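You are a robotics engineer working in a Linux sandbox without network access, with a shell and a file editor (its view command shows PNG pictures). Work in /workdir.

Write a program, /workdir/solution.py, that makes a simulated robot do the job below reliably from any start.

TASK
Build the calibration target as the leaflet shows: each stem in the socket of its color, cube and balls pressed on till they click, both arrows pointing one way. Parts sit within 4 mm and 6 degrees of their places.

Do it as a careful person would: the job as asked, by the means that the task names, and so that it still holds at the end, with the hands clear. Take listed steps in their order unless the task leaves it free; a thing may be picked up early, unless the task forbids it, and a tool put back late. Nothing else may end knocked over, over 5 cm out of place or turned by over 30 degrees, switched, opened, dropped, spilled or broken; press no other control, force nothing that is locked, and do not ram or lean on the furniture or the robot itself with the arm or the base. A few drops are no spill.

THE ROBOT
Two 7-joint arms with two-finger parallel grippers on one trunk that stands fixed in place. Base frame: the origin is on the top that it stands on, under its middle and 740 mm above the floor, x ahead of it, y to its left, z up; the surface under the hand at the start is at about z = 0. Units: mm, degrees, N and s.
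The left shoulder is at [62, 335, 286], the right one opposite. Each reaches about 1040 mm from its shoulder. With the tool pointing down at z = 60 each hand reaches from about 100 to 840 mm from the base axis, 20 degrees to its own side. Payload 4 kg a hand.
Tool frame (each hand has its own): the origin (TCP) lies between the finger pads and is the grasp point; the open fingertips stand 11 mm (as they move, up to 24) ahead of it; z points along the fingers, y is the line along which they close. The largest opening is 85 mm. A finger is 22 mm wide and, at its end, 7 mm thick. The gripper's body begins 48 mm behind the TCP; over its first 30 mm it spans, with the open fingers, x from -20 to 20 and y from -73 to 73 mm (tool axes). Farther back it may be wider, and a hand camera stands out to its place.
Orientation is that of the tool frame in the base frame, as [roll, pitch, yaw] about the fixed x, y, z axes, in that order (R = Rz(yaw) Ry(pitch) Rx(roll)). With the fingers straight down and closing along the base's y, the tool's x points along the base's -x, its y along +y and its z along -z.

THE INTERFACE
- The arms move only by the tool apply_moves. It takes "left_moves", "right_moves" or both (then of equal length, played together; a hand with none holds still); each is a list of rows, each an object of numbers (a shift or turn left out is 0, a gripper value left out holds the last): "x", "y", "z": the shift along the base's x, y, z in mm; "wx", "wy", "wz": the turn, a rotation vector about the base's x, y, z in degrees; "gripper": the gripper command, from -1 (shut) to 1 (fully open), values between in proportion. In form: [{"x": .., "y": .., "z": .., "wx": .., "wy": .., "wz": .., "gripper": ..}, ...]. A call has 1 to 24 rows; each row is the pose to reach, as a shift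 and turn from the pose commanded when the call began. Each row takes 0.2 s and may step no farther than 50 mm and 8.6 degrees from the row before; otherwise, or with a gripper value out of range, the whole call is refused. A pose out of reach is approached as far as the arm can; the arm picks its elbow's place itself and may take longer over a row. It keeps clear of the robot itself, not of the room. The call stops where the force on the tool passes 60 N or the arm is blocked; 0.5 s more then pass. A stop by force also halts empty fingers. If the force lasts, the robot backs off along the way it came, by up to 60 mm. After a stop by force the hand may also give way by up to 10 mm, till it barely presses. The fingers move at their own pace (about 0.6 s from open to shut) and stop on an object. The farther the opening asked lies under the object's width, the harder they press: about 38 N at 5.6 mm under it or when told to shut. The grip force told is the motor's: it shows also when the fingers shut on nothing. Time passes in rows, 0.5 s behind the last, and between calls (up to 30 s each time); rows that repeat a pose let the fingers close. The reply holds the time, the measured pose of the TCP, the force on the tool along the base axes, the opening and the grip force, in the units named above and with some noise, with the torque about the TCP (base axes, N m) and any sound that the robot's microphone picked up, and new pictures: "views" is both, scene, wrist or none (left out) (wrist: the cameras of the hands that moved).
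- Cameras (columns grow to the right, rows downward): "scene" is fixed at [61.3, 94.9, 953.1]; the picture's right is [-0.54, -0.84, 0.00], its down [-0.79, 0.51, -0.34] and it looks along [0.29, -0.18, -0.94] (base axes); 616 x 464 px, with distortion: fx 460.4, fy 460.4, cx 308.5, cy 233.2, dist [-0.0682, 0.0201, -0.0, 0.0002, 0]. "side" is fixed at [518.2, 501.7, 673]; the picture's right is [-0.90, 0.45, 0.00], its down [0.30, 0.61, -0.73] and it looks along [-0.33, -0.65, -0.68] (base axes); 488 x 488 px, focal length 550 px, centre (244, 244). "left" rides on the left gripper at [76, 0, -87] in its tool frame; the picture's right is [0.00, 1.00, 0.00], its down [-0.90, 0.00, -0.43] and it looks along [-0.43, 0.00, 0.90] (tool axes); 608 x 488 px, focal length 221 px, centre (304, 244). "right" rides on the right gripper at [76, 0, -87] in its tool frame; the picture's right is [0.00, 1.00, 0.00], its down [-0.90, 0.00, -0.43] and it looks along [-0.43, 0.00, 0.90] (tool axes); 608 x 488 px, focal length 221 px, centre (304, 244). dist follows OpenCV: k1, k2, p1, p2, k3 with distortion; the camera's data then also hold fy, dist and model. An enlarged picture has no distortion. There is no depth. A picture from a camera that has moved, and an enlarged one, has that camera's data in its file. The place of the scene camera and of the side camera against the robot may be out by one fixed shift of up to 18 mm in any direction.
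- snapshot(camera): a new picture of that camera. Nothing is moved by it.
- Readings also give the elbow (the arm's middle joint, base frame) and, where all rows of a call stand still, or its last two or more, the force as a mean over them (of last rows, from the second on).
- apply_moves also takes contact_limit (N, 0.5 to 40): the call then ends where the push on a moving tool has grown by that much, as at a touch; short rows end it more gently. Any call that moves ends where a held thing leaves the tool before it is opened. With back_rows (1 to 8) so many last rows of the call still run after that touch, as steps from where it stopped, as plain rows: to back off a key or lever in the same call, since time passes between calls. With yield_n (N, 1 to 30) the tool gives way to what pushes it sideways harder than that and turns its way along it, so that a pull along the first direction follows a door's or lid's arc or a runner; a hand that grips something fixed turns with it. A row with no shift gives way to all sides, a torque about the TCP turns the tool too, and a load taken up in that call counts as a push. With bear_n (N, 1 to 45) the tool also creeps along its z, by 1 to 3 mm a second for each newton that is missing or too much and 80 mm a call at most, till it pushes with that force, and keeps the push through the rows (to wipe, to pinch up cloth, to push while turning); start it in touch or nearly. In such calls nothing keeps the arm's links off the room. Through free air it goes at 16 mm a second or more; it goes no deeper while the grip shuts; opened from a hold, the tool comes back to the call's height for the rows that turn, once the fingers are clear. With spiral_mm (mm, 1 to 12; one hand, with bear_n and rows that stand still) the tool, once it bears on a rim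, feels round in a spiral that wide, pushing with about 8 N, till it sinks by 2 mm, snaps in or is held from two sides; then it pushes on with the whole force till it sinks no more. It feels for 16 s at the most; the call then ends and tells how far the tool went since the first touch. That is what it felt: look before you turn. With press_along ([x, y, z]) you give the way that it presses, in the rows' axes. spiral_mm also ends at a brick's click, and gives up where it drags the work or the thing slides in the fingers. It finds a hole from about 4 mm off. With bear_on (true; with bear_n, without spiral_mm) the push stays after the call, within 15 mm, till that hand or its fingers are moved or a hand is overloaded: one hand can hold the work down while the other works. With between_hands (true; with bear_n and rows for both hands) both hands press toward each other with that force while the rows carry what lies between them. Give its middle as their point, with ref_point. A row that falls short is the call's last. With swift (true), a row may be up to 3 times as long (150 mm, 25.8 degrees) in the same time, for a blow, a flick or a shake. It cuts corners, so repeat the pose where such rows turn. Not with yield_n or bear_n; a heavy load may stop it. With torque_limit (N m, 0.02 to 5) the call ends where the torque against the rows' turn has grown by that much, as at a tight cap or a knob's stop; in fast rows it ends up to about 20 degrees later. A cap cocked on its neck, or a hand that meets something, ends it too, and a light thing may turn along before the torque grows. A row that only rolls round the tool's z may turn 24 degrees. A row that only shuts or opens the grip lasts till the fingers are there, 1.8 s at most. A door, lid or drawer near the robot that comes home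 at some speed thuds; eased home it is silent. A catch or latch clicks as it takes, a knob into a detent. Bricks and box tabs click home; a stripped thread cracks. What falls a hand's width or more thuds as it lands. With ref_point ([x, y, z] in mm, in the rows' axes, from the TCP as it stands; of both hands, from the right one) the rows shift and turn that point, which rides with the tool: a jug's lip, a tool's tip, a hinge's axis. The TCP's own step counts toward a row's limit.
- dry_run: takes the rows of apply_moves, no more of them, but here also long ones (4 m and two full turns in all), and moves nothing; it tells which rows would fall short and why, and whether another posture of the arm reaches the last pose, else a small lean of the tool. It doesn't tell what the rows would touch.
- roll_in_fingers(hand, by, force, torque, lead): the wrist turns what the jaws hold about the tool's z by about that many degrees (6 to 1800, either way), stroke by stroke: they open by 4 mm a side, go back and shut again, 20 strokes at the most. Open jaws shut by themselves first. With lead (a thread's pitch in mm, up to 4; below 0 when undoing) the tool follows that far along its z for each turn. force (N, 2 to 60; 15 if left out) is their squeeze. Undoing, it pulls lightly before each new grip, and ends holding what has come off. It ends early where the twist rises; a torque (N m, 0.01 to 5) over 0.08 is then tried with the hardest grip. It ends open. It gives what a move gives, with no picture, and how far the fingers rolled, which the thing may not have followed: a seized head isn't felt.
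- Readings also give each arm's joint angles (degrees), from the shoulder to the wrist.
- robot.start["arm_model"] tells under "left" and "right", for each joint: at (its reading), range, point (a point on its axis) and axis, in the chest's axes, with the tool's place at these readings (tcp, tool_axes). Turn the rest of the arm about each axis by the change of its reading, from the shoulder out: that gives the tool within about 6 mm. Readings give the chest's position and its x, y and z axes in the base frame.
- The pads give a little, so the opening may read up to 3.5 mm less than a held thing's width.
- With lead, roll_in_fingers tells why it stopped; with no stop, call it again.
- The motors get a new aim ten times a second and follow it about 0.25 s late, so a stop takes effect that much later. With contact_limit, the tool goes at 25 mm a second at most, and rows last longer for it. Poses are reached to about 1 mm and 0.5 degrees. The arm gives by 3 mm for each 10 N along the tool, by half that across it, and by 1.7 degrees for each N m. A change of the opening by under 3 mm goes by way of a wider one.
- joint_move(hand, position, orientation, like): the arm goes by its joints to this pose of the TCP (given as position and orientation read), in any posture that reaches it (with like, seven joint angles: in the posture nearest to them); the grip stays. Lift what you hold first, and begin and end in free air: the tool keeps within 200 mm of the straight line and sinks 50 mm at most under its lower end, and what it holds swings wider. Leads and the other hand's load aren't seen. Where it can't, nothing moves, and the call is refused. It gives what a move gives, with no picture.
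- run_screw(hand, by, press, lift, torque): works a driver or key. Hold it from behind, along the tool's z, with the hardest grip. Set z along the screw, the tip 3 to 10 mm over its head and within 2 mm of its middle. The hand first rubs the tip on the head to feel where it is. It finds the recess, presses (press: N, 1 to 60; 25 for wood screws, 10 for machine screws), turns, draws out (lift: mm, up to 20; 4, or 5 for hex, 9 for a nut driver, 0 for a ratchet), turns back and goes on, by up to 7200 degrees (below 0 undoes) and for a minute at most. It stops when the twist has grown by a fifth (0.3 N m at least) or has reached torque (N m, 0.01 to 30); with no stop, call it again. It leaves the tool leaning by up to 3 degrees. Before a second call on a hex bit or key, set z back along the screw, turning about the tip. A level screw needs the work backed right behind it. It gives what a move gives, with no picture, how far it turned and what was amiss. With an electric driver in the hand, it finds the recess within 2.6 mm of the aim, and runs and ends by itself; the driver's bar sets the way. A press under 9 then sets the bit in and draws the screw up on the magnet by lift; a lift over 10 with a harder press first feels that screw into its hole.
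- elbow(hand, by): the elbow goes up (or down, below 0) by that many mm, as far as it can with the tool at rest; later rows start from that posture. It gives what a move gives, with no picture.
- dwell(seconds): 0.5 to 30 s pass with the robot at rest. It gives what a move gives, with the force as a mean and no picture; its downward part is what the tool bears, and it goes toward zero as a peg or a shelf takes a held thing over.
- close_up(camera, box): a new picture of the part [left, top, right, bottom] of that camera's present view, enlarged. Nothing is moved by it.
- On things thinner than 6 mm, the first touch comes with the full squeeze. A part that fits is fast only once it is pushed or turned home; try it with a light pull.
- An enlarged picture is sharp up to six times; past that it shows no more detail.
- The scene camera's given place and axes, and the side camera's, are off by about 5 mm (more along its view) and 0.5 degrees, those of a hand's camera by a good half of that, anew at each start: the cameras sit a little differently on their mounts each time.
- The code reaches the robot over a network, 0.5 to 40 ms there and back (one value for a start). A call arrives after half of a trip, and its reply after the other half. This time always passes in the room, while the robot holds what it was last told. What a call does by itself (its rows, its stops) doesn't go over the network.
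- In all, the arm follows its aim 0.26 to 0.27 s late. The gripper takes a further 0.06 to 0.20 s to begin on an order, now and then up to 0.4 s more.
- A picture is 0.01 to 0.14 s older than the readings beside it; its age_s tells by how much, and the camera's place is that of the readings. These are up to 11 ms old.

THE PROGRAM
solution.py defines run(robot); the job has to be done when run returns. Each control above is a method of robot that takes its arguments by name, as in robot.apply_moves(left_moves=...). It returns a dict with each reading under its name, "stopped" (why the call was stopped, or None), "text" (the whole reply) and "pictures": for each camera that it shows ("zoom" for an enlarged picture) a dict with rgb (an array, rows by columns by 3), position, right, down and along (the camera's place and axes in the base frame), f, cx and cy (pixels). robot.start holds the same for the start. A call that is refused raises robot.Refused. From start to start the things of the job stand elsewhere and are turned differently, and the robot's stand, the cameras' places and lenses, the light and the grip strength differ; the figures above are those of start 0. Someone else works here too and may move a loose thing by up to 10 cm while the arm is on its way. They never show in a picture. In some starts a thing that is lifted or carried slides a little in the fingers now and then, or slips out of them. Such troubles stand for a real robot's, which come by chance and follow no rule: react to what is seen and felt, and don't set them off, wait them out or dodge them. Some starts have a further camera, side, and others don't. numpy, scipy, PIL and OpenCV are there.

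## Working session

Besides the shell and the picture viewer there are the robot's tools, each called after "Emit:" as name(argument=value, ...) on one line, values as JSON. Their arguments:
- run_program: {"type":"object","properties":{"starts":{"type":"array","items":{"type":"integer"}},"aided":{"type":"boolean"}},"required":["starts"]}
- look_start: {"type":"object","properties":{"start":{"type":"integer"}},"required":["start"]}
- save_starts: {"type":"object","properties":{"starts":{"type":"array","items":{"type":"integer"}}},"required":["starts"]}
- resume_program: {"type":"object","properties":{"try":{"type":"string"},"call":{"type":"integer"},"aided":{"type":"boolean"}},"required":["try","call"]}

Start 0 reads:
time: 0.0
left_position: [366.1, 86.1, 343.8]
left_orientation: [-180.0, 0.0, 180.0]
left_wrist_force: [0.5, -0.1, -0.3]
left_moment: [0.0, 0.04, -0.02]
left_width: 85.3
left_grasp_force: 0.1
left_joint angles: [25.1, 11.9, -16.7, 86.8, 3.4, 81.8, 138.0]
left_elbow: [135.6, 299.3, 697.9]
right_position: [508.0, -295.8, 266.7]
right_orientation: [180.0, 0.1, -180.0]
right_wrist_force: [-1.0, -0.2, -0.3]
right_moment: [-0.01, 0.0, 0.01]
right_width: 85.3
right_grasp_force: 0.0
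right_joint angles: [-31.1, 32.0, -57.7, 86.5, 27.4, 76.6, 151.0]
right_elbow: [244.0, -451.9, 642.7]
chest position: [0.1, 0.0, 285.8]
chest axes: [[1.0, 0.0, 0.0], [0.0, 1.0, 0.0], [0.0, 0.0, 1.0]]
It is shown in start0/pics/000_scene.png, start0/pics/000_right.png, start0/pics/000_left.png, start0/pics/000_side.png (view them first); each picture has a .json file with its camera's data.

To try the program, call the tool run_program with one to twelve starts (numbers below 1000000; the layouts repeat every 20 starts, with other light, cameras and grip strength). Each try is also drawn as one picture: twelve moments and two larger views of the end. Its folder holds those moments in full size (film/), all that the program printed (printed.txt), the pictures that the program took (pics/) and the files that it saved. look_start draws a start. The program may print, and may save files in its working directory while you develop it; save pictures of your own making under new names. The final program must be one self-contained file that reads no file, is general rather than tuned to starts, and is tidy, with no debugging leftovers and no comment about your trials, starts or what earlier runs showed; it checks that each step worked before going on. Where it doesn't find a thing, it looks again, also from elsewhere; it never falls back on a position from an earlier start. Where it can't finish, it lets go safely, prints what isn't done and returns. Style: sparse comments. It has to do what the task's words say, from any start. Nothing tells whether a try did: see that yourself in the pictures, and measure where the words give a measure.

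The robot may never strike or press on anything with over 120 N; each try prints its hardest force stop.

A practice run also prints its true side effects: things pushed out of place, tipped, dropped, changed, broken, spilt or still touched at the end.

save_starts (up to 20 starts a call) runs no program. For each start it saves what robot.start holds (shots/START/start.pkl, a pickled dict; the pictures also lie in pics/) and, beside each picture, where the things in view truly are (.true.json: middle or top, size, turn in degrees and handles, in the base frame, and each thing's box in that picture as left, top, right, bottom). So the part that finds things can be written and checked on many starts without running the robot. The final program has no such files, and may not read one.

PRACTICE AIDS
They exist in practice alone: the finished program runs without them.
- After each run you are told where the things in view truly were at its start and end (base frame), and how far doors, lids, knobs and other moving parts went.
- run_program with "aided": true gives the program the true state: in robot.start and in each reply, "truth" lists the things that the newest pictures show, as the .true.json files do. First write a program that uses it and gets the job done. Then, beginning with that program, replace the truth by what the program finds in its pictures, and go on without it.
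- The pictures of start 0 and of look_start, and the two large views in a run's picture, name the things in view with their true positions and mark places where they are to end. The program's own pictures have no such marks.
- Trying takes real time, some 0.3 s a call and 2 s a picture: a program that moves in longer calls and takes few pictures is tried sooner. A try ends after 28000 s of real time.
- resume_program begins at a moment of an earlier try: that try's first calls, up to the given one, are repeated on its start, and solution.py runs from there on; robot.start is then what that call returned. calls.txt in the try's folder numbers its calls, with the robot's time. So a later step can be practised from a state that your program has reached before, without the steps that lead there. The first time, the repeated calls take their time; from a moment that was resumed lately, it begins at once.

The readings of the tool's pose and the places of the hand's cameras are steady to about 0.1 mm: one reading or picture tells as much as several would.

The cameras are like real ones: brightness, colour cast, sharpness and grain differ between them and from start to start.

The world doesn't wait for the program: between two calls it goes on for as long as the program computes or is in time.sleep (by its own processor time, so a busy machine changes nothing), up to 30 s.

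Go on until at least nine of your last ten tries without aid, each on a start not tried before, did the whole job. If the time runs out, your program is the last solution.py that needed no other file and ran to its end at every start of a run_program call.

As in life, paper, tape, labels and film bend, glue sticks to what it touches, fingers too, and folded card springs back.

```bash
cd /workdir; ls -laR . | head -50; for f in start0/pics/*.json; do echo $f; cat $f; echo; done; nproc; free -g
```

```text
.:
total 16
drwxr-xr-x  4 agent agent 4096 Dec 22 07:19 .
drwxr-xr-x 22 root  root  4096 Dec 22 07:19 ..
drwxr-xr-x  2 agent agent 4096 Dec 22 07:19 pics
drwxr-xr-x  3 agent agent 4096 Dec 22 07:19 start0

./pics:
total 8
drwxr-xr-x 2 agent agent 4096 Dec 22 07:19 .
drwxr-xr-x 4 agent agent 4096 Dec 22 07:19 ..

./start0:
total 12
drwxr-xr-x 3 agent agent 4096 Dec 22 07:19 .
drwxr-xr-x 4 agent agent 4096 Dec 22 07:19 ..
drwxr-xr-x 2 agent agent 4096 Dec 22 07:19 pics

./start0/pics:
total 1448
drwxr-xr-x 2 agent agent   4096 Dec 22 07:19 .
drwxr-xr-x 3 agent agent   4096 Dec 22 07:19 ..
-rw-r--r-- 1 agent agent    189 Jan  1  1970 000_left.json
-rw-r--r-- 1 agent agent 358398 Jan  1  1970 000_left.png
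-rw-r--r-- 1 agent agent    194 Jan  1  1970 000_right.json
-rw-r--r-- 1 agent agent 366346 Jan  1  1970 000_right.png
-rw-r--r-- 1 agent agent    269 Jan  1  1970 000_scene.json
-rw-r--r-- 1 agent agent 383689 Jan  1  1970 000_scene.png
-rw-r--r-- 1 agent agent    195 Jan  1  1970 000_side.json
-rw-r--r-- 1 agent agent 340203 Jan  1  1970 000_side.png
start0/pics/000_left.json
{"position": [290.0, 86.3, 430.3], "right": [0.0007, 1.0, -0.0002], "down": [0.9028, -0.0006, 0.43], "along": [0.43, -0.0005, -0.9028], "f": 220.7, "cx": 304.0, "cy": 244.0, "age_s": 0.029}
start0/pics/000_right.json
{"position": [430.5, -297.4, 353.5], "right": [0.0013, 1.0, 0.0001], "down": [0.9024, -0.0012, 0.4308], "along": [0.4308, -0.0004, -0.9024], "f": 220.7, "cx": 304.0, "cy": 244.0, "age_s": 0.049}
start0/pics/000_scene.json
{"position": [61.3, 94.9, 953.1], "right": [-0.5395, -0.842, 0.0], "down": [-0.7918, 0.5074, -0.3401], "along": [0.2863, -0.1835, -0.9404], "f": 460.4, "cx": 308.5, "cy": 233.2, "fy": 460.4, "dist": [-0.0682, 0.0201, -0.0, 0.0002, 0], "model": "radial", "age_s": 0.037}
start0/pics/000_side.json
{"position": [518.2, 501.7, 673.0], "right": [-0.8953, 0.4454, 0.0], "down": [0.3042, 0.6114, -0.7306], "along": [-0.3254, -0.6541, -0.6828], "f": 549.7, "cx": 244.0, "cy": 244.0, "age_s": 0.044}
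2
               total        used        free      shared  buff/cache   available
Mem:               3           0           3           0           0           3
Swap:              0           0           0
```

View /workdir/start0/pics/000_scene.png

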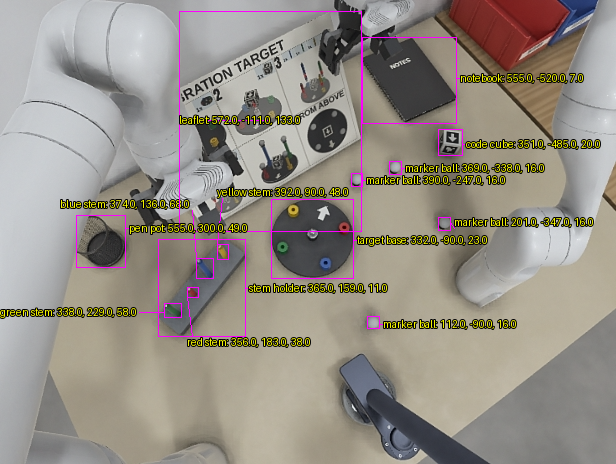

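View /workdir/start0/pics/000_right.png

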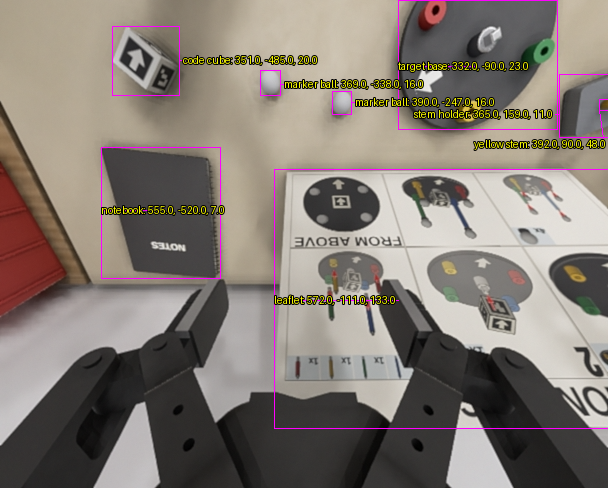

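View /workdir/start0/pics/000_left.png

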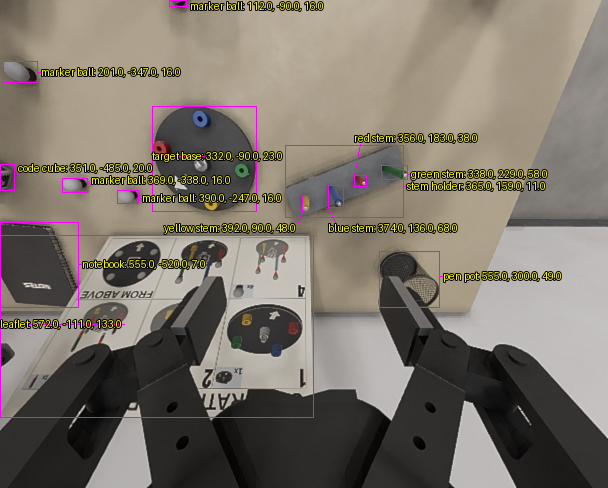

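View /workdir/start0/pics/000_side.png

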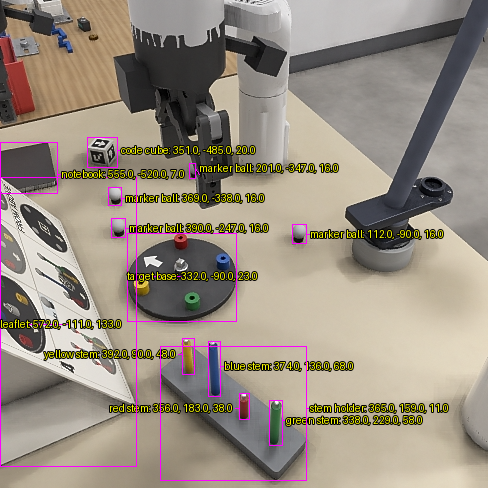

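Emit:
save_starts(starts=[0,1,2,3,4,5,6,7,8,9,10,11,12,13,14,15,16,17,18,19])

```text
shots/0: start.pkl, pics/000_scene.true.json, pics/000_right.true.json, pics/000_left.true.json, pics/000_side.true.json
shots/1: start.pkl, pics/000_scene.true.json, pics/000_right.true.json, pics/000_left.true.json, pics/000_side.true.json
shots/2: start.pkl, pics/000_scene.true.json, pics/000_right.true.json, pics/000_left.true.json, pics/000_side.true.json
shots/3: start.pkl, pics/000_scene.true.json, pics/000_right.true.json, pics/000_left.true.json, pics/000_side.true.json
shots/4: start.pkl, pics/000_scene.true.json, pics/000_right.true.json, pics/000_left.true.json, pics/000_side.true.json
shots/5: start.pkl, pics/000_scene.true.json, pics/000_right.true.json, pics/000_left.true.json, pics/000_side.true.json
shots/6: start.pkl, pics/000_scene.true.json, pics/000_right.true.json, pics/000_left.true.json, pics/000_side.true.json
shots/7: start.pkl, pics/000_scene.true.json, pics/000_right.true.json, pics/000_left.true.json, pics/000_side.true.json
shots/8: start.pkl, pics/000_scene.true.json, pics/000_right.true.json, pics/000_left.true.json, pics/000_side.true.json
shots/9: start.pkl, pics/000_scene.true.json, pics/000_right.true.json, pics/000_left.true.json, pics/000_side.true.json
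shots/10: start.pkl, pics/000_scene.true.json, pics/000_right.true.json, pics/000_left.true.json, pics/000_side.true.json
shots/11: start.pkl, pics/000_scene.true.json, pics/000_right.true.json, pics/000_left.true.json, pics/000_side.true.json
shots/12: start.pkl, pics/000_scene.true.json, pics/000_right.true.json, pics/000_left.true.json, pics/000_side.true.json
shots/13: start.pkl, pics/000_scene.true.json, pics/000_right.true.json, pics/000_left.true.json, pics/000_side.true.json
shots/14: start.pkl, pics/000_scene.true.json, pics/000_right.true.json, pics/000_left.true.json, pics/000_side.true.json
shots/15: start.pkl, pics/000_scene.true.json, pics/000_right.true.json, pics/000_left.true.json, pics/000_side.true.json
shots/16: start.pkl, pics/000_scene.true.json, pics/000_right.true.json, pics/000_left.true.json, pics/000_side.true.json
shots/17: start.pkl, pics/000_scene.true.json, pics/000_right.true.json, pics/000_left.true.json, pics/000_side.true.json
shots/18: start.pkl, pics/000_scene.true.json, pics/000_right.true.json, pics/000_left.true.json, pics/000_side.true.json
shots/19: start.pkl, pics/000_scene.true.json, pics/000_right.true.json, pics/000_left.true.json, pics/000_side.true.json
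```

```bash
cd /workdir; ls shots/0 shots/0/pics; cat shots/0/pics/000_scene.true.json; echo; python3 -c "
import pickle,numpy as np
d=pickle.load(open('shots/0/start.pkl','rb'))
for k,v in d.items():
    if k=='pictures':
        for c,p in v.items(): print(c,{a:(b.shape if hasattr(b,'shape') and b.ndim>1 else b) for a,b in p.items()})
    else: print(k,v)
"; python3 -c "import cv2,scipy,numpy,PIL;print(cv2.__version__,scipy.__version__,numpy.__version__,PIL.__version__)"; python3 --version; pip list 2>/dev/null
```

```text
shots/0:
pics
start.pkl

shots/0/pics:
000_left.json
000_left.png
000_left.true.json
000_right.json
000_right.png
000_right.true.json
000_scene.json
000_scene.png
000_scene.true.json
000_side.json
000_side.png
000_side.true.json
{"time_s": 0.0, "things": [{"name": "target base", "centre": [332.0, -90.0, 23.0], "size": [176.0, 176.0, 46.0], "yaw": 34.0, "tilt": 0, "foot_top_z": [0.0, 46.0], "box": [271, 199, 353, 278]}, {"name": "green stem", "centre": [338.0, 229.0, 58.0], "size": [12.0, 12.0, 104.0], "yaw": -69.0, "tilt": 0, "foot_top_z": [6.0, 110.0], "box": [164, 303, 181, 317]}, {"name": "red stem", "centre": [356.0, 183.0, 38.0], "size": [12.0, 12.0, 64.0], "yaw": -69.0, "tilt": 0, "foot_top_z": [6.0, 70.0], "box": [187, 287, 198, 297]}, {"name": "blue stem", "centre": [374.0, 136.0, 68.0], "size": [12.0, 12.0, 124.0], "yaw": -69.0, "tilt": 0, "foot_top_z": [6.0, 130.0], "box": [196, 258, 213, 278]}, {"name": "yellow stem", "centre": [392.0, 90.0, 48.0], "size": [12.0, 12.0, 84.0], "yaw": -69.0, "tilt": 0, "foot_top_z": [6.0, 90.0], "box": [217, 244, 228, 259]}, {"name": "marker ball", "centre": [201.0, -347.0, 16.0], "size": [25.0, 23.0, 31.0], "yaw": -8.0, "tilt": 0, "foot_top_z": [0.0, 31.0], "box": [438, 217, 450, 230]}, {"name": "marker ball",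 "centre": [369.0, -338.0, 16.0], "size": [25.0, 23.0, 31.0], "yaw": -156.0, "tilt": 0, "foot_top_z": [0.0, 31.0], "box": [389, 161, 401, 174]}, {"name": "marker ball", "centre": [390.0, -247.0, 16.0], "size": [25.0, 23.0, 31.0], "yaw": -121.0, "tilt": 0, "foot_top_z": [0.0, 31.0], "box": [351, 173, 362, 186]}, {"name": "marker ball", "centre": [112.0, -90.0, 16.0], "size": [25.0, 23.0, 31.0], "yaw": -86.0, "tilt": 0, "foot_top_z": [0.0, 31.0], "box": [367, 316, 379, 328]}, {"name": "code cube", "centre": [351.0, -485.0, 20.0], "size": [40.0, 40.0, 40.0], "yaw": -131.0, "tilt": 0, "foot_top_z": [0.0, 40.0], "box": [438, 129, 462, 155]}, {"name": "leaflet", "centre": [572.0, -111.0, 133.0], "size": [420.0, 193.0, 265.0], "yaw": -89.0, "tilt": 0, "foot_top_z": [0.0, 265.0], "box": [179, 11, 361, 231]}, {"name": "stem holder", "centre": [365.0, 159.0, 11.0], "size": [210.0, 60.0, 22.0], "yaw": -69.0, "tilt": 0, "foot_top_z": [0.0, 22.0], "box": [158, 239, 245, 336]}, {"name": "notebook", "centre": [555.0, -520.0, 7.0], "size": [155.0, 210.0, 13.0], "yaw": -96.0, "tilt": 0, "foot_top_z": [0.0, 13.0], "box": [362, 37, 456, 123]}, {"name": "pen pot", "centre": [555.0, 300.0, 49.0], "size": [80.0, 80.0, 98.0], "yaw": -90.0, "tilt": 0, "foot_top_z": [0.0, 98.0], "box": [76, 215, 125, 267]}]}
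stopped None
text time: 0.0
left_position: [366.1, 86.1, 343.8]
left_orientation: [-180.0, 0.0, 180.0]
left_wrist_force: [0.5, -0.1, -0.3]
left_moment: [0.0, 0.04, -0.02]
left_width: 85.3
left_grasp_force: 0.1
left_joint angles: [25.1, 11.9, -16.7, 86.8, 3.4, 81.8, 138.0]
left_elbow: [135.6, 299.3, 697.9]
right_position: [508.0, -295.8, 266.7]
right_orientation: [180.0, 0.1, -180.0]
right_wrist_force: [-1.0, -0.2, -0.3]
right_moment: [-0.01, 0.0, 0.01]
right_width: 85.3
right_grasp_force: 0.0
right_joint angles: [-31.1, 32.0, -57.7, 86.5, 27.4, 76.6, 151.0]
right_elbow: [244.0, -451.9, 642.7]
chest position: [0.1, 0.0, 285.8]
chest axes: [[1.0, 0.0, 0.0], [0.0, 1.0, 0.0], [0.0, 0.0, 1.0]]
time 0.0
left_position [366.1, 86.1, 343.8]
left_orientation [-180.0, 0.0, 180.0]
left_wrist_force [0.5, -0.1, -0.3]
left_moment [0.0, 0.04, -0.02]
left_width 85.3
left_grasp_force 0.1
left_joint angles [25.1, 11.9, -16.7, 86.8, 3.4, 81.8, 138.0]
left_elbow [135.6, 299.3, 697.9]
right_position [508.0, -295.8, 266.7]
right_orientation [180.0, 0.1, -180.0]
right_wrist_force [-1.0, -0.2, -0.3]
right_moment [-0.01, 0.0, 0.01]
right_width 85.3
right_grasp_force 0.0
right_joint angles [-31.1, 32.0, -57.7, 86.5, 27.4, 76.6, 151.0]
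right_elbow [244.0, -451.9, 642.7]
chest position [0.1, 0.0, 285.8]
chest axes [[1.0, 0.0, 0.0], [0.0, 1.0, 0.0], [0.0, 0.0, 1.0]]
scene {'position': array([ 61.3,  94.9, 953.1]), 'right': array([-0.5395, -0.842 ,  0.    ]), 'down': array([-0.7918,  0.5074, -0.3401]), 'along': array([ 0.2863, -0.1835, -0.9404]), 'f': 460.4, 'cx': 308.5, 'cy': 233.2, 'fy': 460.4, 'dist': array([-0.0682,  0.0201, -0.    ,  0.0002,  0.    ]), 'model': 'radial', 'age_s': 0.037, 'rgb': (464, 616, 3)}
right {'position': array([ 430.5, -297.4,  353.5]), 'right': array([1.3e-03, 1.0e+00, 1.0e-04]), 'down': array([ 0.9024, -0.0012,  0.4308]), 'along': array([ 4.308e-01, -4.000e-04, -9.024e-01]), 'f': 220.7, 'cx': 304.0, 'cy': 244.0, 'age_s': 0.049, 'rgb': (488, 608, 3)}
left {'position': array([290. ,  86.3, 430.3]), 'right': array([ 7.e-04,  1.e+00, -2.e-04]), 'down': array([ 9.028e-01, -6.000e-04,  4.300e-01]), 'along': array([ 4.300e-01, -5.000e-04, -9.028e-01]), 'f': 220.7, 'cx': 304.0, 'cy': 244.0, 'age_s': 0.029, 'rgb': (488, 608, 3)}
side {'position': array([518.2, 501.7, 673. ]), 'right': array([-0.8953,  0.4454,  0.    ]), 'down': array([ 0.3042,  0.6114, -0.7306]), 'along': array([-0.3254, -0.6541, -0.6828]), 'f': 549.7, 'cx': 244.0, 'cy': 244.0, 'age_s': 0.044, 'rgb': (488, 488, 3)}
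arm_model {'left': {'at': [25.09, 11.88, -16.71, 86.83, 3.43, 81.79, 138.05], 'range': [[-175.0, 175.0], [-126.0, 126.0], [-175.0, 175.0], [2.0, 145.0], [-175.0, 175.0], [-117.0, 117.0], [-175.0, 175.0]], 'point': [[60.0, 330.0, -128.3], [62.3, 334.9, 0.0], [104.2, 322.3, 205.9], [139.2, 299.1, 412.2], [288.4, 156.5, 382.8], [366.3, 86.2, 367.7], [366.2, 86.1, 200.2]], 'axis': [[0.0, 0.0, -1.0], [0.4241, 0.9056, 0.0], [0.1865, -0.0873, 0.9786], [0.661, 0.7481, -0.0592], [0.7361, -0.6617, -0.1428], [0.6685, 0.7437, 0.0], [0.0001, -0.0001, -1.0]], 'slides': [False, False, False, False, False, False, False], 'tcp': [366.2, 86.1, 58.2], 'tool_axes': [[-1.0, -0.0001, -0.0001], [-0.0001, 1.0, -0.0001], [0.0001, -0.0001, -1.0]]}, 'right': {'at': [-31.12, 31.95, -57.72, 86.5, 27.39, 76.62, 150.95], 'range': [[-175.0, 175.0], [-126.0, 126.0], [-175.0, 175.0], [2.0, 145.0], [-175.0, 175.0], [-117.0, 117.0], [-175.0, 175.0]], 'point': [[60.0, -330.0, -128.3], [57.2, -334.6, 0.0], [149.2, -397.6, 178.5], [242.4, -449.9, 359.9], [417.6, -346.2, 314.7], [507.7, -296.0, 290.4], [507.8, -295.9, 122.9]], 'axis': [[0.0, 0.0, 1.0], [0.5168, 0.8561, 0.0], [-0.4531, 0.2735, -0.8485], [-0.3381, 0.8279, 0.4474], [-0.851, -0.472, 0.2303], [-0.4851, 0.8745, -0.0003], [-0.0011, -0.0002, 1.0]], 'slides': [False, False, False, False, False, False, False], 'tcp': [507.9, -295.8, -19.1], 'tool_axes': [[-1.0, 0.0005, -0.0011], [0.0005, 1.0, 0.0002], [0.0011, 0.0002, -1.0]]}}
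4.12.0 1.16.1 2.3.5 12.3.0
Python 3.13.15
```

```bash
cd /workdir; mkdir -p dev; python3 -c "
import pickle,json,numpy as np,glob
from PIL import Image
ims=[]
for s in range(20):
    d=pickle.load(open(f'shots/{s}/start.pkl','rb'))
    print('---',s,list(d['pictures']),d['left_position'],d['right_position'],d['left_orientation'],d['right_orientation'],d['pictures']['scene']['position'],d['pictures']['scene']['along'],d['pictures']['scene']['f'],d['pictures']['scene']['rgb'].shape,d['pictures']['left']['f'],d['pictures']['left']['rgb'].shape, d['chest position'])
    T={}
    for f in glob.glob(f'shots/{s}/pics/*.true.json'):
        for t in json.load(open(f))['things']:
            T[(t['name'],tuple(t['centre']))]=t
    print('; '.join(f\"{k[0]} {[int(x) for x in k[1]]} {int(t['yaw'])}\" for k,t in sorted(T.items())))
    ims.append(d['pictures']['scene']['rgb'])
for j in range(0,20,6):
    W=Image.new('RGB',(640*3,480*2))
    for i,im in enumerate(ims[j:j+6]):
        W.paste(Image.fromarray(im),((i%3)*640,(i//3)*480))
    W.save(f'dev/scenes{j}.png')
"
```

```text
--- 0 ['scene', 'right', 'left', 'side'] [366.1, 86.1, 343.8] [508.0, -295.8, 266.7] [-180.0, 0.0, 180.0] [180.0, 0.1, -180.0] [ 61.3  94.9 953.1] [ 0.2863 -0.1835 -0.9404] 460.4 (464, 616, 3) 220.7 (488, 608, 3) [0.1, 0.0, 285.8]
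blue stem [374, 136, 68] -69; code cube [351, -485, 20] -131; green stem [338, 229, 58] -69; leaflet [572, -111, 133] -89; marker ball [112, -90, 16] -86; marker ball [201, -347, 16] -8; marker ball [369, -338, 16] -156; marker ball [390, -247, 16] -121; notebook [555, -520, 7] -96; pen pot [555, 300, 49] -90; red stem [356, 183, 38] -69; stem holder [365, 159, 11] -69; target base [332, -90, 23] 34; yellow stem [392, 90, 48] -69
--- 1 ['scene', 'right', 'left', 'side'] [494.9, 300.2, 283.6] [444.1, -118.7, 248.5] [180.0, 0.1, -180.0] [-180.0, 0.0, 180.0] [  48.3  -64.4 1031.4] [ 0.1441  0.1739 -0.9742] 391.4 (464, 616, 3) 220.7 (488, 608, 3) [0.1, 0.1, 285.7]
blue stem [212, 210, 68] -111; code cube [324, -193, 20] -124; green stem [248, 303, 58] -111; leaflet [555, 101, 133] -85; marker ball [111, -88, 16] 92; marker ball [145, -242, 16] 68; marker ball [193, 59, 16] -74; marker ball [401, -110, 16] 98; notebook [555, -420, 7] -96; pen pot [555, 400, 49] -90; red stem [230, 257, 38] -111; stem holder [221, 233, 11] -111; target base [326, 16, 23] 1; yellow stem [194, 163, 48] -111
--- 2 ['scene', 'right', 'left', 'side'] [493.4, 228.0, 252.2] [367.3, -80.9, 349.8] [180.0, 0.0, -180.0] [180.0, 0.0, 180.0] [ 93.8 237.6 983.3] [ 0.1745 -0.1864 -0.9669] 513.9 (464, 616, 3) 220.7 (488, 608, 3) [-0.0, 0.0, 285.8]
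blue stem [428, 197, 68] -124; code cube [137, -208, 20] -149; green stem [483, 280, 58] -124; leaflet [493, -169, 133] -138; marker ball [175, -265, 16] 19; marker ball [177, -87, 16] 123; marker ball [191, -156, 16] -116; marker ball [439, 41, 16] -92; pen pot [781, 138, 49] -135; red stem [455, 238, 38] -124; stem holder [442, 218, 11] -124; target base [230, 87, 23] 149; yellow stem [400, 155, 48] -124
--- 3 ['scene', 'right', 'left', 'side'] [432.4, 156.7, 322.1] [488.7, -238.3, 280.5] [180.0, 0.0, 180.0] [-180.0, 0.1, 180.0] [ -3.8  38.7 994.8] [ 0.2444  0.0218 -0.9694] 496.6 (464, 616, 3) 220.7 (488, 608, 3) [-0.1, -0.0, 285.7]
blue stem [177, 263, 68] -103; code cube [199, -237, 20] -141; green stem [200, 360, 58] -103; leaflet [511, -6, 133] -91; marker ball [136, -224, 16] 71; marker ball [348, -34, 16] -33; marker ball [357, -235, 16] -32; marker ball [359, -291, 16] -77; notebook [505, -420, 7] -96; pen pot [505, 400, 49] -90; red stem [188, 311, 38] -103; stem holder [183, 287, 11] -103; target base [202, 10, 23] 102; yellow stem [165, 214, 48] -103
--- 4 ['scene', 'right', 'left', 'side'] [439.5, 135.1, 267.5] [434.7, -150.2, 303.6] [-180.0, 0.0, 179.9] [179.9, 0.1, 179.9] [-21.5  35.5 958. ] [ 0.2715 -0.0557 -0.9608] 467.4 (464, 616, 3) 220.7 (488, 608, 3) [0.0, -0.2, 285.9]
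blue stem [231, 154, 68] -60; code cube [194, -276, 20] 100; green stem [181, 240, 58] -60; leaflet [450, -6, 133] -89; marker ball [14, -127, 16] -32; marker ball [82, 7, 16] 57; marker ball [273, -202, 16] 44; marker ball [328, -281, 16] -91; notebook [455, -470, 7] -96; pen pot [455, 350, 49] -90; red stem [206, 197, 38] -60; stem holder [219, 175, 11] -60; target base [223, -65, 23] -82; yellow stem [256, 110, 48] -60
--- 5 ['scene', 'right', 'left', 'side'] [444.9, 116.7, 259.9] [505.7, -417.1, 297.0] [180.0, 0.0, -180.0] [-180.0, 0.1, 180.0] [  38.4   20.3 1015.9] [ 0.2094 -0.059  -0.976 ] 457.8 (464, 616, 3) 220.7 (488, 608, 3) [0.0, 0.0, 285.8]
blue stem [274, 189, 68] -51; code cube [306, -445, 20] 74; green stem [212, 267, 58] -51; leaflet [616, -81, 133] -93; marker ball [313, -247, 16] -135; marker ball [362, -242, 16] -7; marker ball [398, -425, 16] 79; marker ball [440, -292, 16] -52; notebook [605, -470, 7] -96; parts bin [605, -770, 63] -88; pen pot [605, 350, 49] -90; red stem [243, 228, 38] -51; stem holder [258, 209, 11] -51; target base [330, -57, 23] 72; yellow stem [305, 150, 48] -51
--- 6 ['scene', 'right', 'left', 'side'] [446.6, 109.1, 279.6] [542.7, -382.2, 263.0] [180.0, 0.0, -180.0] [-180.0, 0.0, -180.0] [  -7.4   19.4 1086.4] [ 0.1597 -0.0128 -0.9871] 478.5 (464, 616, 3) 220.7 (488, 608, 3) [-0.1, 0.0, 285.7]
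blue stem [200, 167, 68] -112; code cube [390, -222, 20] -164; green stem [238, 260, 58] -112; leaflet [560, 66, 133] -92; marker ball [68, -180, 16] -163; marker ball [139, -58, 16] 69; marker ball [319, -294, 16] 82; marker ball [486, -284, 16] 127; notebook [555, -420, 7] -96; parts bin [555, -720, 63] -88; pen pot [555, 400, 49] -90; red stem [219, 213, 38] -112; stem holder [209, 190, 11] -112; target base [281, -50, 23] 91; yellow stem [181, 121, 48] -112
--- 7 ['scene', 'right', 'left', 'side'] [439.6, 135.4, 310.9] [486.8, -241.7, 308.0] [180.0, 0.0, -180.0] [-180.0, 0.0, 179.9] [ 124.  -164.8  992.2] [ 0.1038  0.1632 -0.9811] 404.2 (464, 616, 3) 220.7 (488, 608, 3) [-0.1, 0.0, 285.6]
blue stem [247, 236, 68] -100; code cube [448, -229, 20] -58; green stem [263, 334, 58] -100; leaflet [612, -13, 133] -88; marker ball [216, -248, 16] 106; marker ball [266, -133, 16] -12; marker ball [326, -251, 16] -100; marker ball [385, -135, 16] 123; notebook [605, -420, 7] -96; pen pot [605, 400, 49] -90; red stem [255, 285, 38] -100; stem holder [251, 260, 11] -100; target base [358, 10, 23] -167; yellow stem [238, 186, 48] -100
--- 8 ['scene', 'right', 'left', 'side'] [442.5, 315.8, 296.3] [372.0, -56.2, 296.6] [180.0, 0.1, -180.0] [-179.9, 0.2, -180.0] [  47.3   49.5 1001.6] [ 0.193   0.0406 -0.9804] 460.6 (464, 616, 3) 220.7 (488, 608, 3) [0.1, 0.1, 285.9]
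blue stem [243, 298, 68] -104; code cube [46, -187, 20] 58; green stem [268, 395, 58] -104; leaflet [473, 62, 133] -89; marker ball [172, -248, 16] 9; marker ball [221, -130, 16] -173; marker ball [323, -153, 16] -119; marker ball [424, -203, 16] -155; notebook [505, -370, 7] -96; pen pot [505, 450, 49] -90; red stem [256, 346, 38] -104; stem holder [249, 322, 11] -104; target base [181, 57, 23] 162; yellow stem [231, 249, 48] -104
--- 9 ['scene', 'right', 'left', 'side'] [478.7, 257.0, 344.5] [434.0, -152.4, 281.3] [179.9, 0.0, 180.0] [-179.9, 0.1, 179.9] [ -46.8 -247.7 1236.2] [ 0.2825  0.2633 -0.9225] 575.0 (464, 616, 3) 220.7 (488, 608, 3) [0.0, 0.1, 285.8]
blue stem [359, 239, 68] -90; code cube [278, -206, 20] -1; green stem [359, 339, 58] -90; leaflet [567, 14, 133] -92; marker ball [108, -145, 16] -74; marker ball [144, -230, 16] -162; marker ball [298, -272, 16] 108; marker ball [392, -209, 16] -95; notebook [555, -420, 7] -96; pen pot [555, 400, 49] -90; red stem [359, 289, 38] -90; stem holder [359, 264, 11] -90; target base [328, -32, 23] -113; yellow stem [359, 189, 48] -90
--- 10 ['scene', 'right', 'left', 'side'] [453.7, 73.8, 351.0] [404.4, -363.3, 293.8] [-180.0, 0.0, 180.0] [-180.0, 0.1, 180.0] [ 206.6  327.3 1324.9] [ 0.0091 -0.3089 -0.9511] 575.2 (464, 616, 3) 220.7 (488, 608, 3) [0.1, -0.0, 285.9]
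blue stem [437, 146, 68] -68; code cube [361, -335, 20] -54; green stem [400, 239, 58] -68; leaflet [622, -97, 133] -91; marker ball [295, -293, 16] -180; marker ball [366, -91, 16] -76; marker ball [410, -205, 16] 155; marker ball [462, -445, 16] -3; notebook [605, -520, 7] -96; pen pot [605, 300, 49] -90; red stem [419, 193, 38] -68; stem holder [428, 169, 11] -68; target base [209, -95, 23] 69; yellow stem [456, 100, 48] -68
--- 11 ['scene', 'right', 'left', 'side'] [494.5, 225.8, 249.7] [431.1, -159.6, 268.5] [180.0, 0.0, 180.0] [180.0, 0.0, 179.9] [ -9.5 -79.6 984.4] [ 0.2422  0.1175 -0.9631] 412.6 (464, 616, 3) 220.7 (488, 608, 3) [0.2, -0.1, 285.8]
blue stem [305, 296, 68] -96; code cube [84, -118, 20] -36; green stem [316, 395, 58] -96; leaflet [552, 88, 133] -91; marker ball [184, -186, 16] 110; marker ball [256, -327, 16] -47; marker ball [295, -98, 16] -151; marker ball [408, -106, 16] -9; notebook [555, -370, 7] -96; pen pot [555, 450, 49] -90; red stem [311, 346, 38] -96; stem holder [308, 321, 11] -96; target base [348, 57, 23] -89; yellow stem [300, 246, 48] -96
--- 12 ['scene', 'right', 'left', 'side'] [539.6, 64.9, 321.2] [519.7, -387.9, 301.3] [180.0, 0.0, 180.0] [-180.0, 0.1, -180.0] [123.5 173.5 986.6] [ 0.233  -0.2326 -0.9443] 370.8 (464, 616, 3) 220.7 (488, 608, 3) [-0.1, -0.0, 286.0]
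blue stem [343, 198, 68] -77; code cube [421, -182, 20] -77; green stem [321, 295, 58] -77; leaflet [619, -50, 133] -90; marker ball [184, -267, 16] -151; marker ball [265, -297, 16] -176; marker ball [323, -376, 16] -49; marker ball [456, -254, 16] -91; notebook [605, -470, 7] -96; pen pot [605, 350, 49] -90; red stem [332, 247, 38] -77; stem holder [338, 222, 11] -77; target base [341, -48, 23] -89; yellow stem [355, 149, 48] -77
--- 13 ['scene', 'right', 'left', 'side'] [543.3, -16.1, 285.7] [452.5, -411.1, 344.2] [180.0, 0.0, 180.0] [180.0, 0.1, -180.0] [ 404.2  -75.7 1030.7] [-0.2347 -0.0514 -0.9707] 551.5 (464, 616, 3) 220.7 (488, 608, 3) [0.0, -0.0, 285.7]
blue stem [212, 131, 68] -101; code cube [175, -372, 20] 47; green stem [232, 229, 58] -101; leaflet [510, -118, 133] -90; marker ball [206, -248, 16] -59; marker ball [311, -267, 16] 29; marker ball [352, -501, 16] -31; marker ball [360, -389, 16] -11; notebook [505, -520, 7] -96; pen pot [505, 300, 49] -90; red stem [222, 180, 38] -101; target base [227, -79, 23] -100; yellow stem [203, 82, 48] -101
--- 14 ['scene', 'right', 'left', 'side'] [376.0, 4.4, 261.6] [517.3, -441.1, 262.2] [-180.0, 0.0, 179.9] [-180.0, 0.0, 180.0] [-66.9 -34.6 976.5] [ 0.3635 -0.0437 -0.9306] 575.2 (464, 616, 3) 220.7 (488, 608, 3) [-0.0, -0.2, 285.7]
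blue stem [282, 143, 68] -101; code cube [377, -282, 20] -71; green stem [301, 241, 58] -101; leaflet [580, -47, 133] -89; marker ball [190, -154, 16] -113; marker ball [231, -279, 16] -109; marker ball [389, 63, 16] 104; marker ball [400, -341, 16] 26; notebook [605, -520, 7] -96; parts bin [605, -820, 63] -88; pen pot [605, 300, 49] -90; red stem [291, 192, 38] -101; stem holder [287, 167, 11] -101; target base [370, -146, 23] -90; yellow stem [272, 94, 48] -101
--- 15 ['scene', 'right', 'left', 'side'] [397.4, 371.3, 322.6] [455.2, -63.9, 247.0] [-180.0, 0.1, 180.0] [180.0, 0.1, 179.9] [ 34.5 206.4 966. ] [ 0.3248 -0.1707 -0.9303] 498.5 (464, 616, 3) 220.7 (488, 608, 3) [0.1, -0.0, 285.7]
blue stem [313, 358, 68] -130; code cube [143, 38, 20] 115; green stem [377, 435, 58] -130; leaflet [556, 44, 133] -87; marker ball [185, 173, 16] 53; marker ball [269, -70, 16] -22; marker ball [276, -161, 16] -44; marker ball [403, -112, 16] -24; notebook [555, -320, 7] -96; pen pot [555, 500, 49] -90; red stem [345, 397, 38] -130; stem holder [329, 377, 11] -130; target base [329, 75, 23] 87; yellow stem [281, 320, 48] -130
--- 16 ['scene', 'right', 'left', 'side'] [541.5, 44.5, 315.6] [502.2, -406.6, 278.9] [180.0, 0.0, 180.0] [180.0, 0.1, 180.0] [  11.2  -98.3 1022.9] [ 0.2141  0.0738 -0.974 ] 380.4 (464, 616, 3) 220.7 (488, 608, 3) [0.0, 0.1, 285.6]
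blue stem [292, 184, 68] -111; code cube [451, -341, 20] -167; green stem [328, 277, 58] -111; leaflet [512, -5, 133] -89; marker ball [134, -228, 16] 7; marker ball [299, -385, 16] -6; marker ball [306, -476, 16] 89; marker ball [339, -277, 16] 69; notebook [555, -470, 7] -96; parts bin [555, -770, 63] -88; pen pot [555, 350, 49] -90; red stem [310, 230, 38] -111; stem holder [301, 207, 11] -111; target base [249, -58, 23] -25; yellow stem [274, 137, 48] -111
--- 17 ['scene', 'right', 'left', 'side'] [539.4, 67.2, 337.0] [402.6, -365.1, 287.9] [-179.9, 0.0, -179.9] [180.0, 0.1, 180.0] [288.4 126.8 994.7] [-0.0638 -0.193  -0.9791] 575.2 (464, 616, 3) 220.7 (488, 608, 3) [-0.1, 0.0, 285.8]
blue stem [255, 99, 68] -103; code cube [421, -418, 20] 164; green stem [277, 196, 58] -103; leaflet [602, 26, 133] -90; marker ball [350, -35, 16] -3; marker ball [449, -70, 16] 132; marker ball [453, -316, 16] 27; marker ball [458, -213, 16] -123; notebook [605, -470, 7] -96; pen pot [605, 350, 49] -90; red stem [266, 147, 38] -103; stem holder [261, 123, 11] -103; target base [200, -128, 23] -68; yellow stem [244, 50, 48] -103
--- 18 ['scene', 'right', 'left', 'side'] [448.3, 103.0, 308.8] [438.3, -321.5, 265.0] [-180.0, 0.0, -180.0] [-180.0, 0.0, 179.9] [ 149.6 -126.5 1008.4] [ 0.1341  0.1133 -0.9845] 472.6 (464, 616, 3) 220.7 (488, 608, 3) [0.1, 0.1, 285.9]
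blue stem [286, 205, 68] -97; code cube [289, -413, 20] -153; green stem [297, 305, 58] -97; leaflet [649, -155, 133] -89; marker ball [337, -267, 16] 60; marker ball [364, 128, 16] 120; marker ball [417, -287, 16] -114; marker ball [489, -209, 16] 150; notebook [655, -470, 7] -96; pen pot [655, 350, 49] -90; red stem [292, 255, 38] -97; stem holder [289, 230, 11] -97; target base [261, -98, 23] 142; yellow stem [280, 156, 48] -97
--- 19 ['scene', 'right', 'left', 'side'] [413.6, 200.8, 350.9] [479.9, -255.5, 292.8] [180.0, 0.0, 180.0] [-180.0, 0.0, 179.9] [  36.9  -13.5 1052.6] [ 0.1598  0.0125 -0.9871] 380.8 (464, 616, 3) 220.7 (488, 608, 3) [-0.0, -0.2, 285.9]
blue stem [370, 230, 68] -83; code cube [258, -224, 20] 69; green stem [359, 329, 58] -83; leaflet [564, 63, 133] -91; marker ball [69, -91, 16] 143; marker ball [230, -408, 16] -157; marker ball [299, -401, 16] -33; marker ball [344, -347, 16] 83; notebook [555, -420, 7] -96; pen pot [555, 400, 49] -90; red stem [364, 280, 38] -83; stem holder [367, 255, 11] -83; target base [281, -22, 23] -139; yellow stem [376, 180, 48] -83
```

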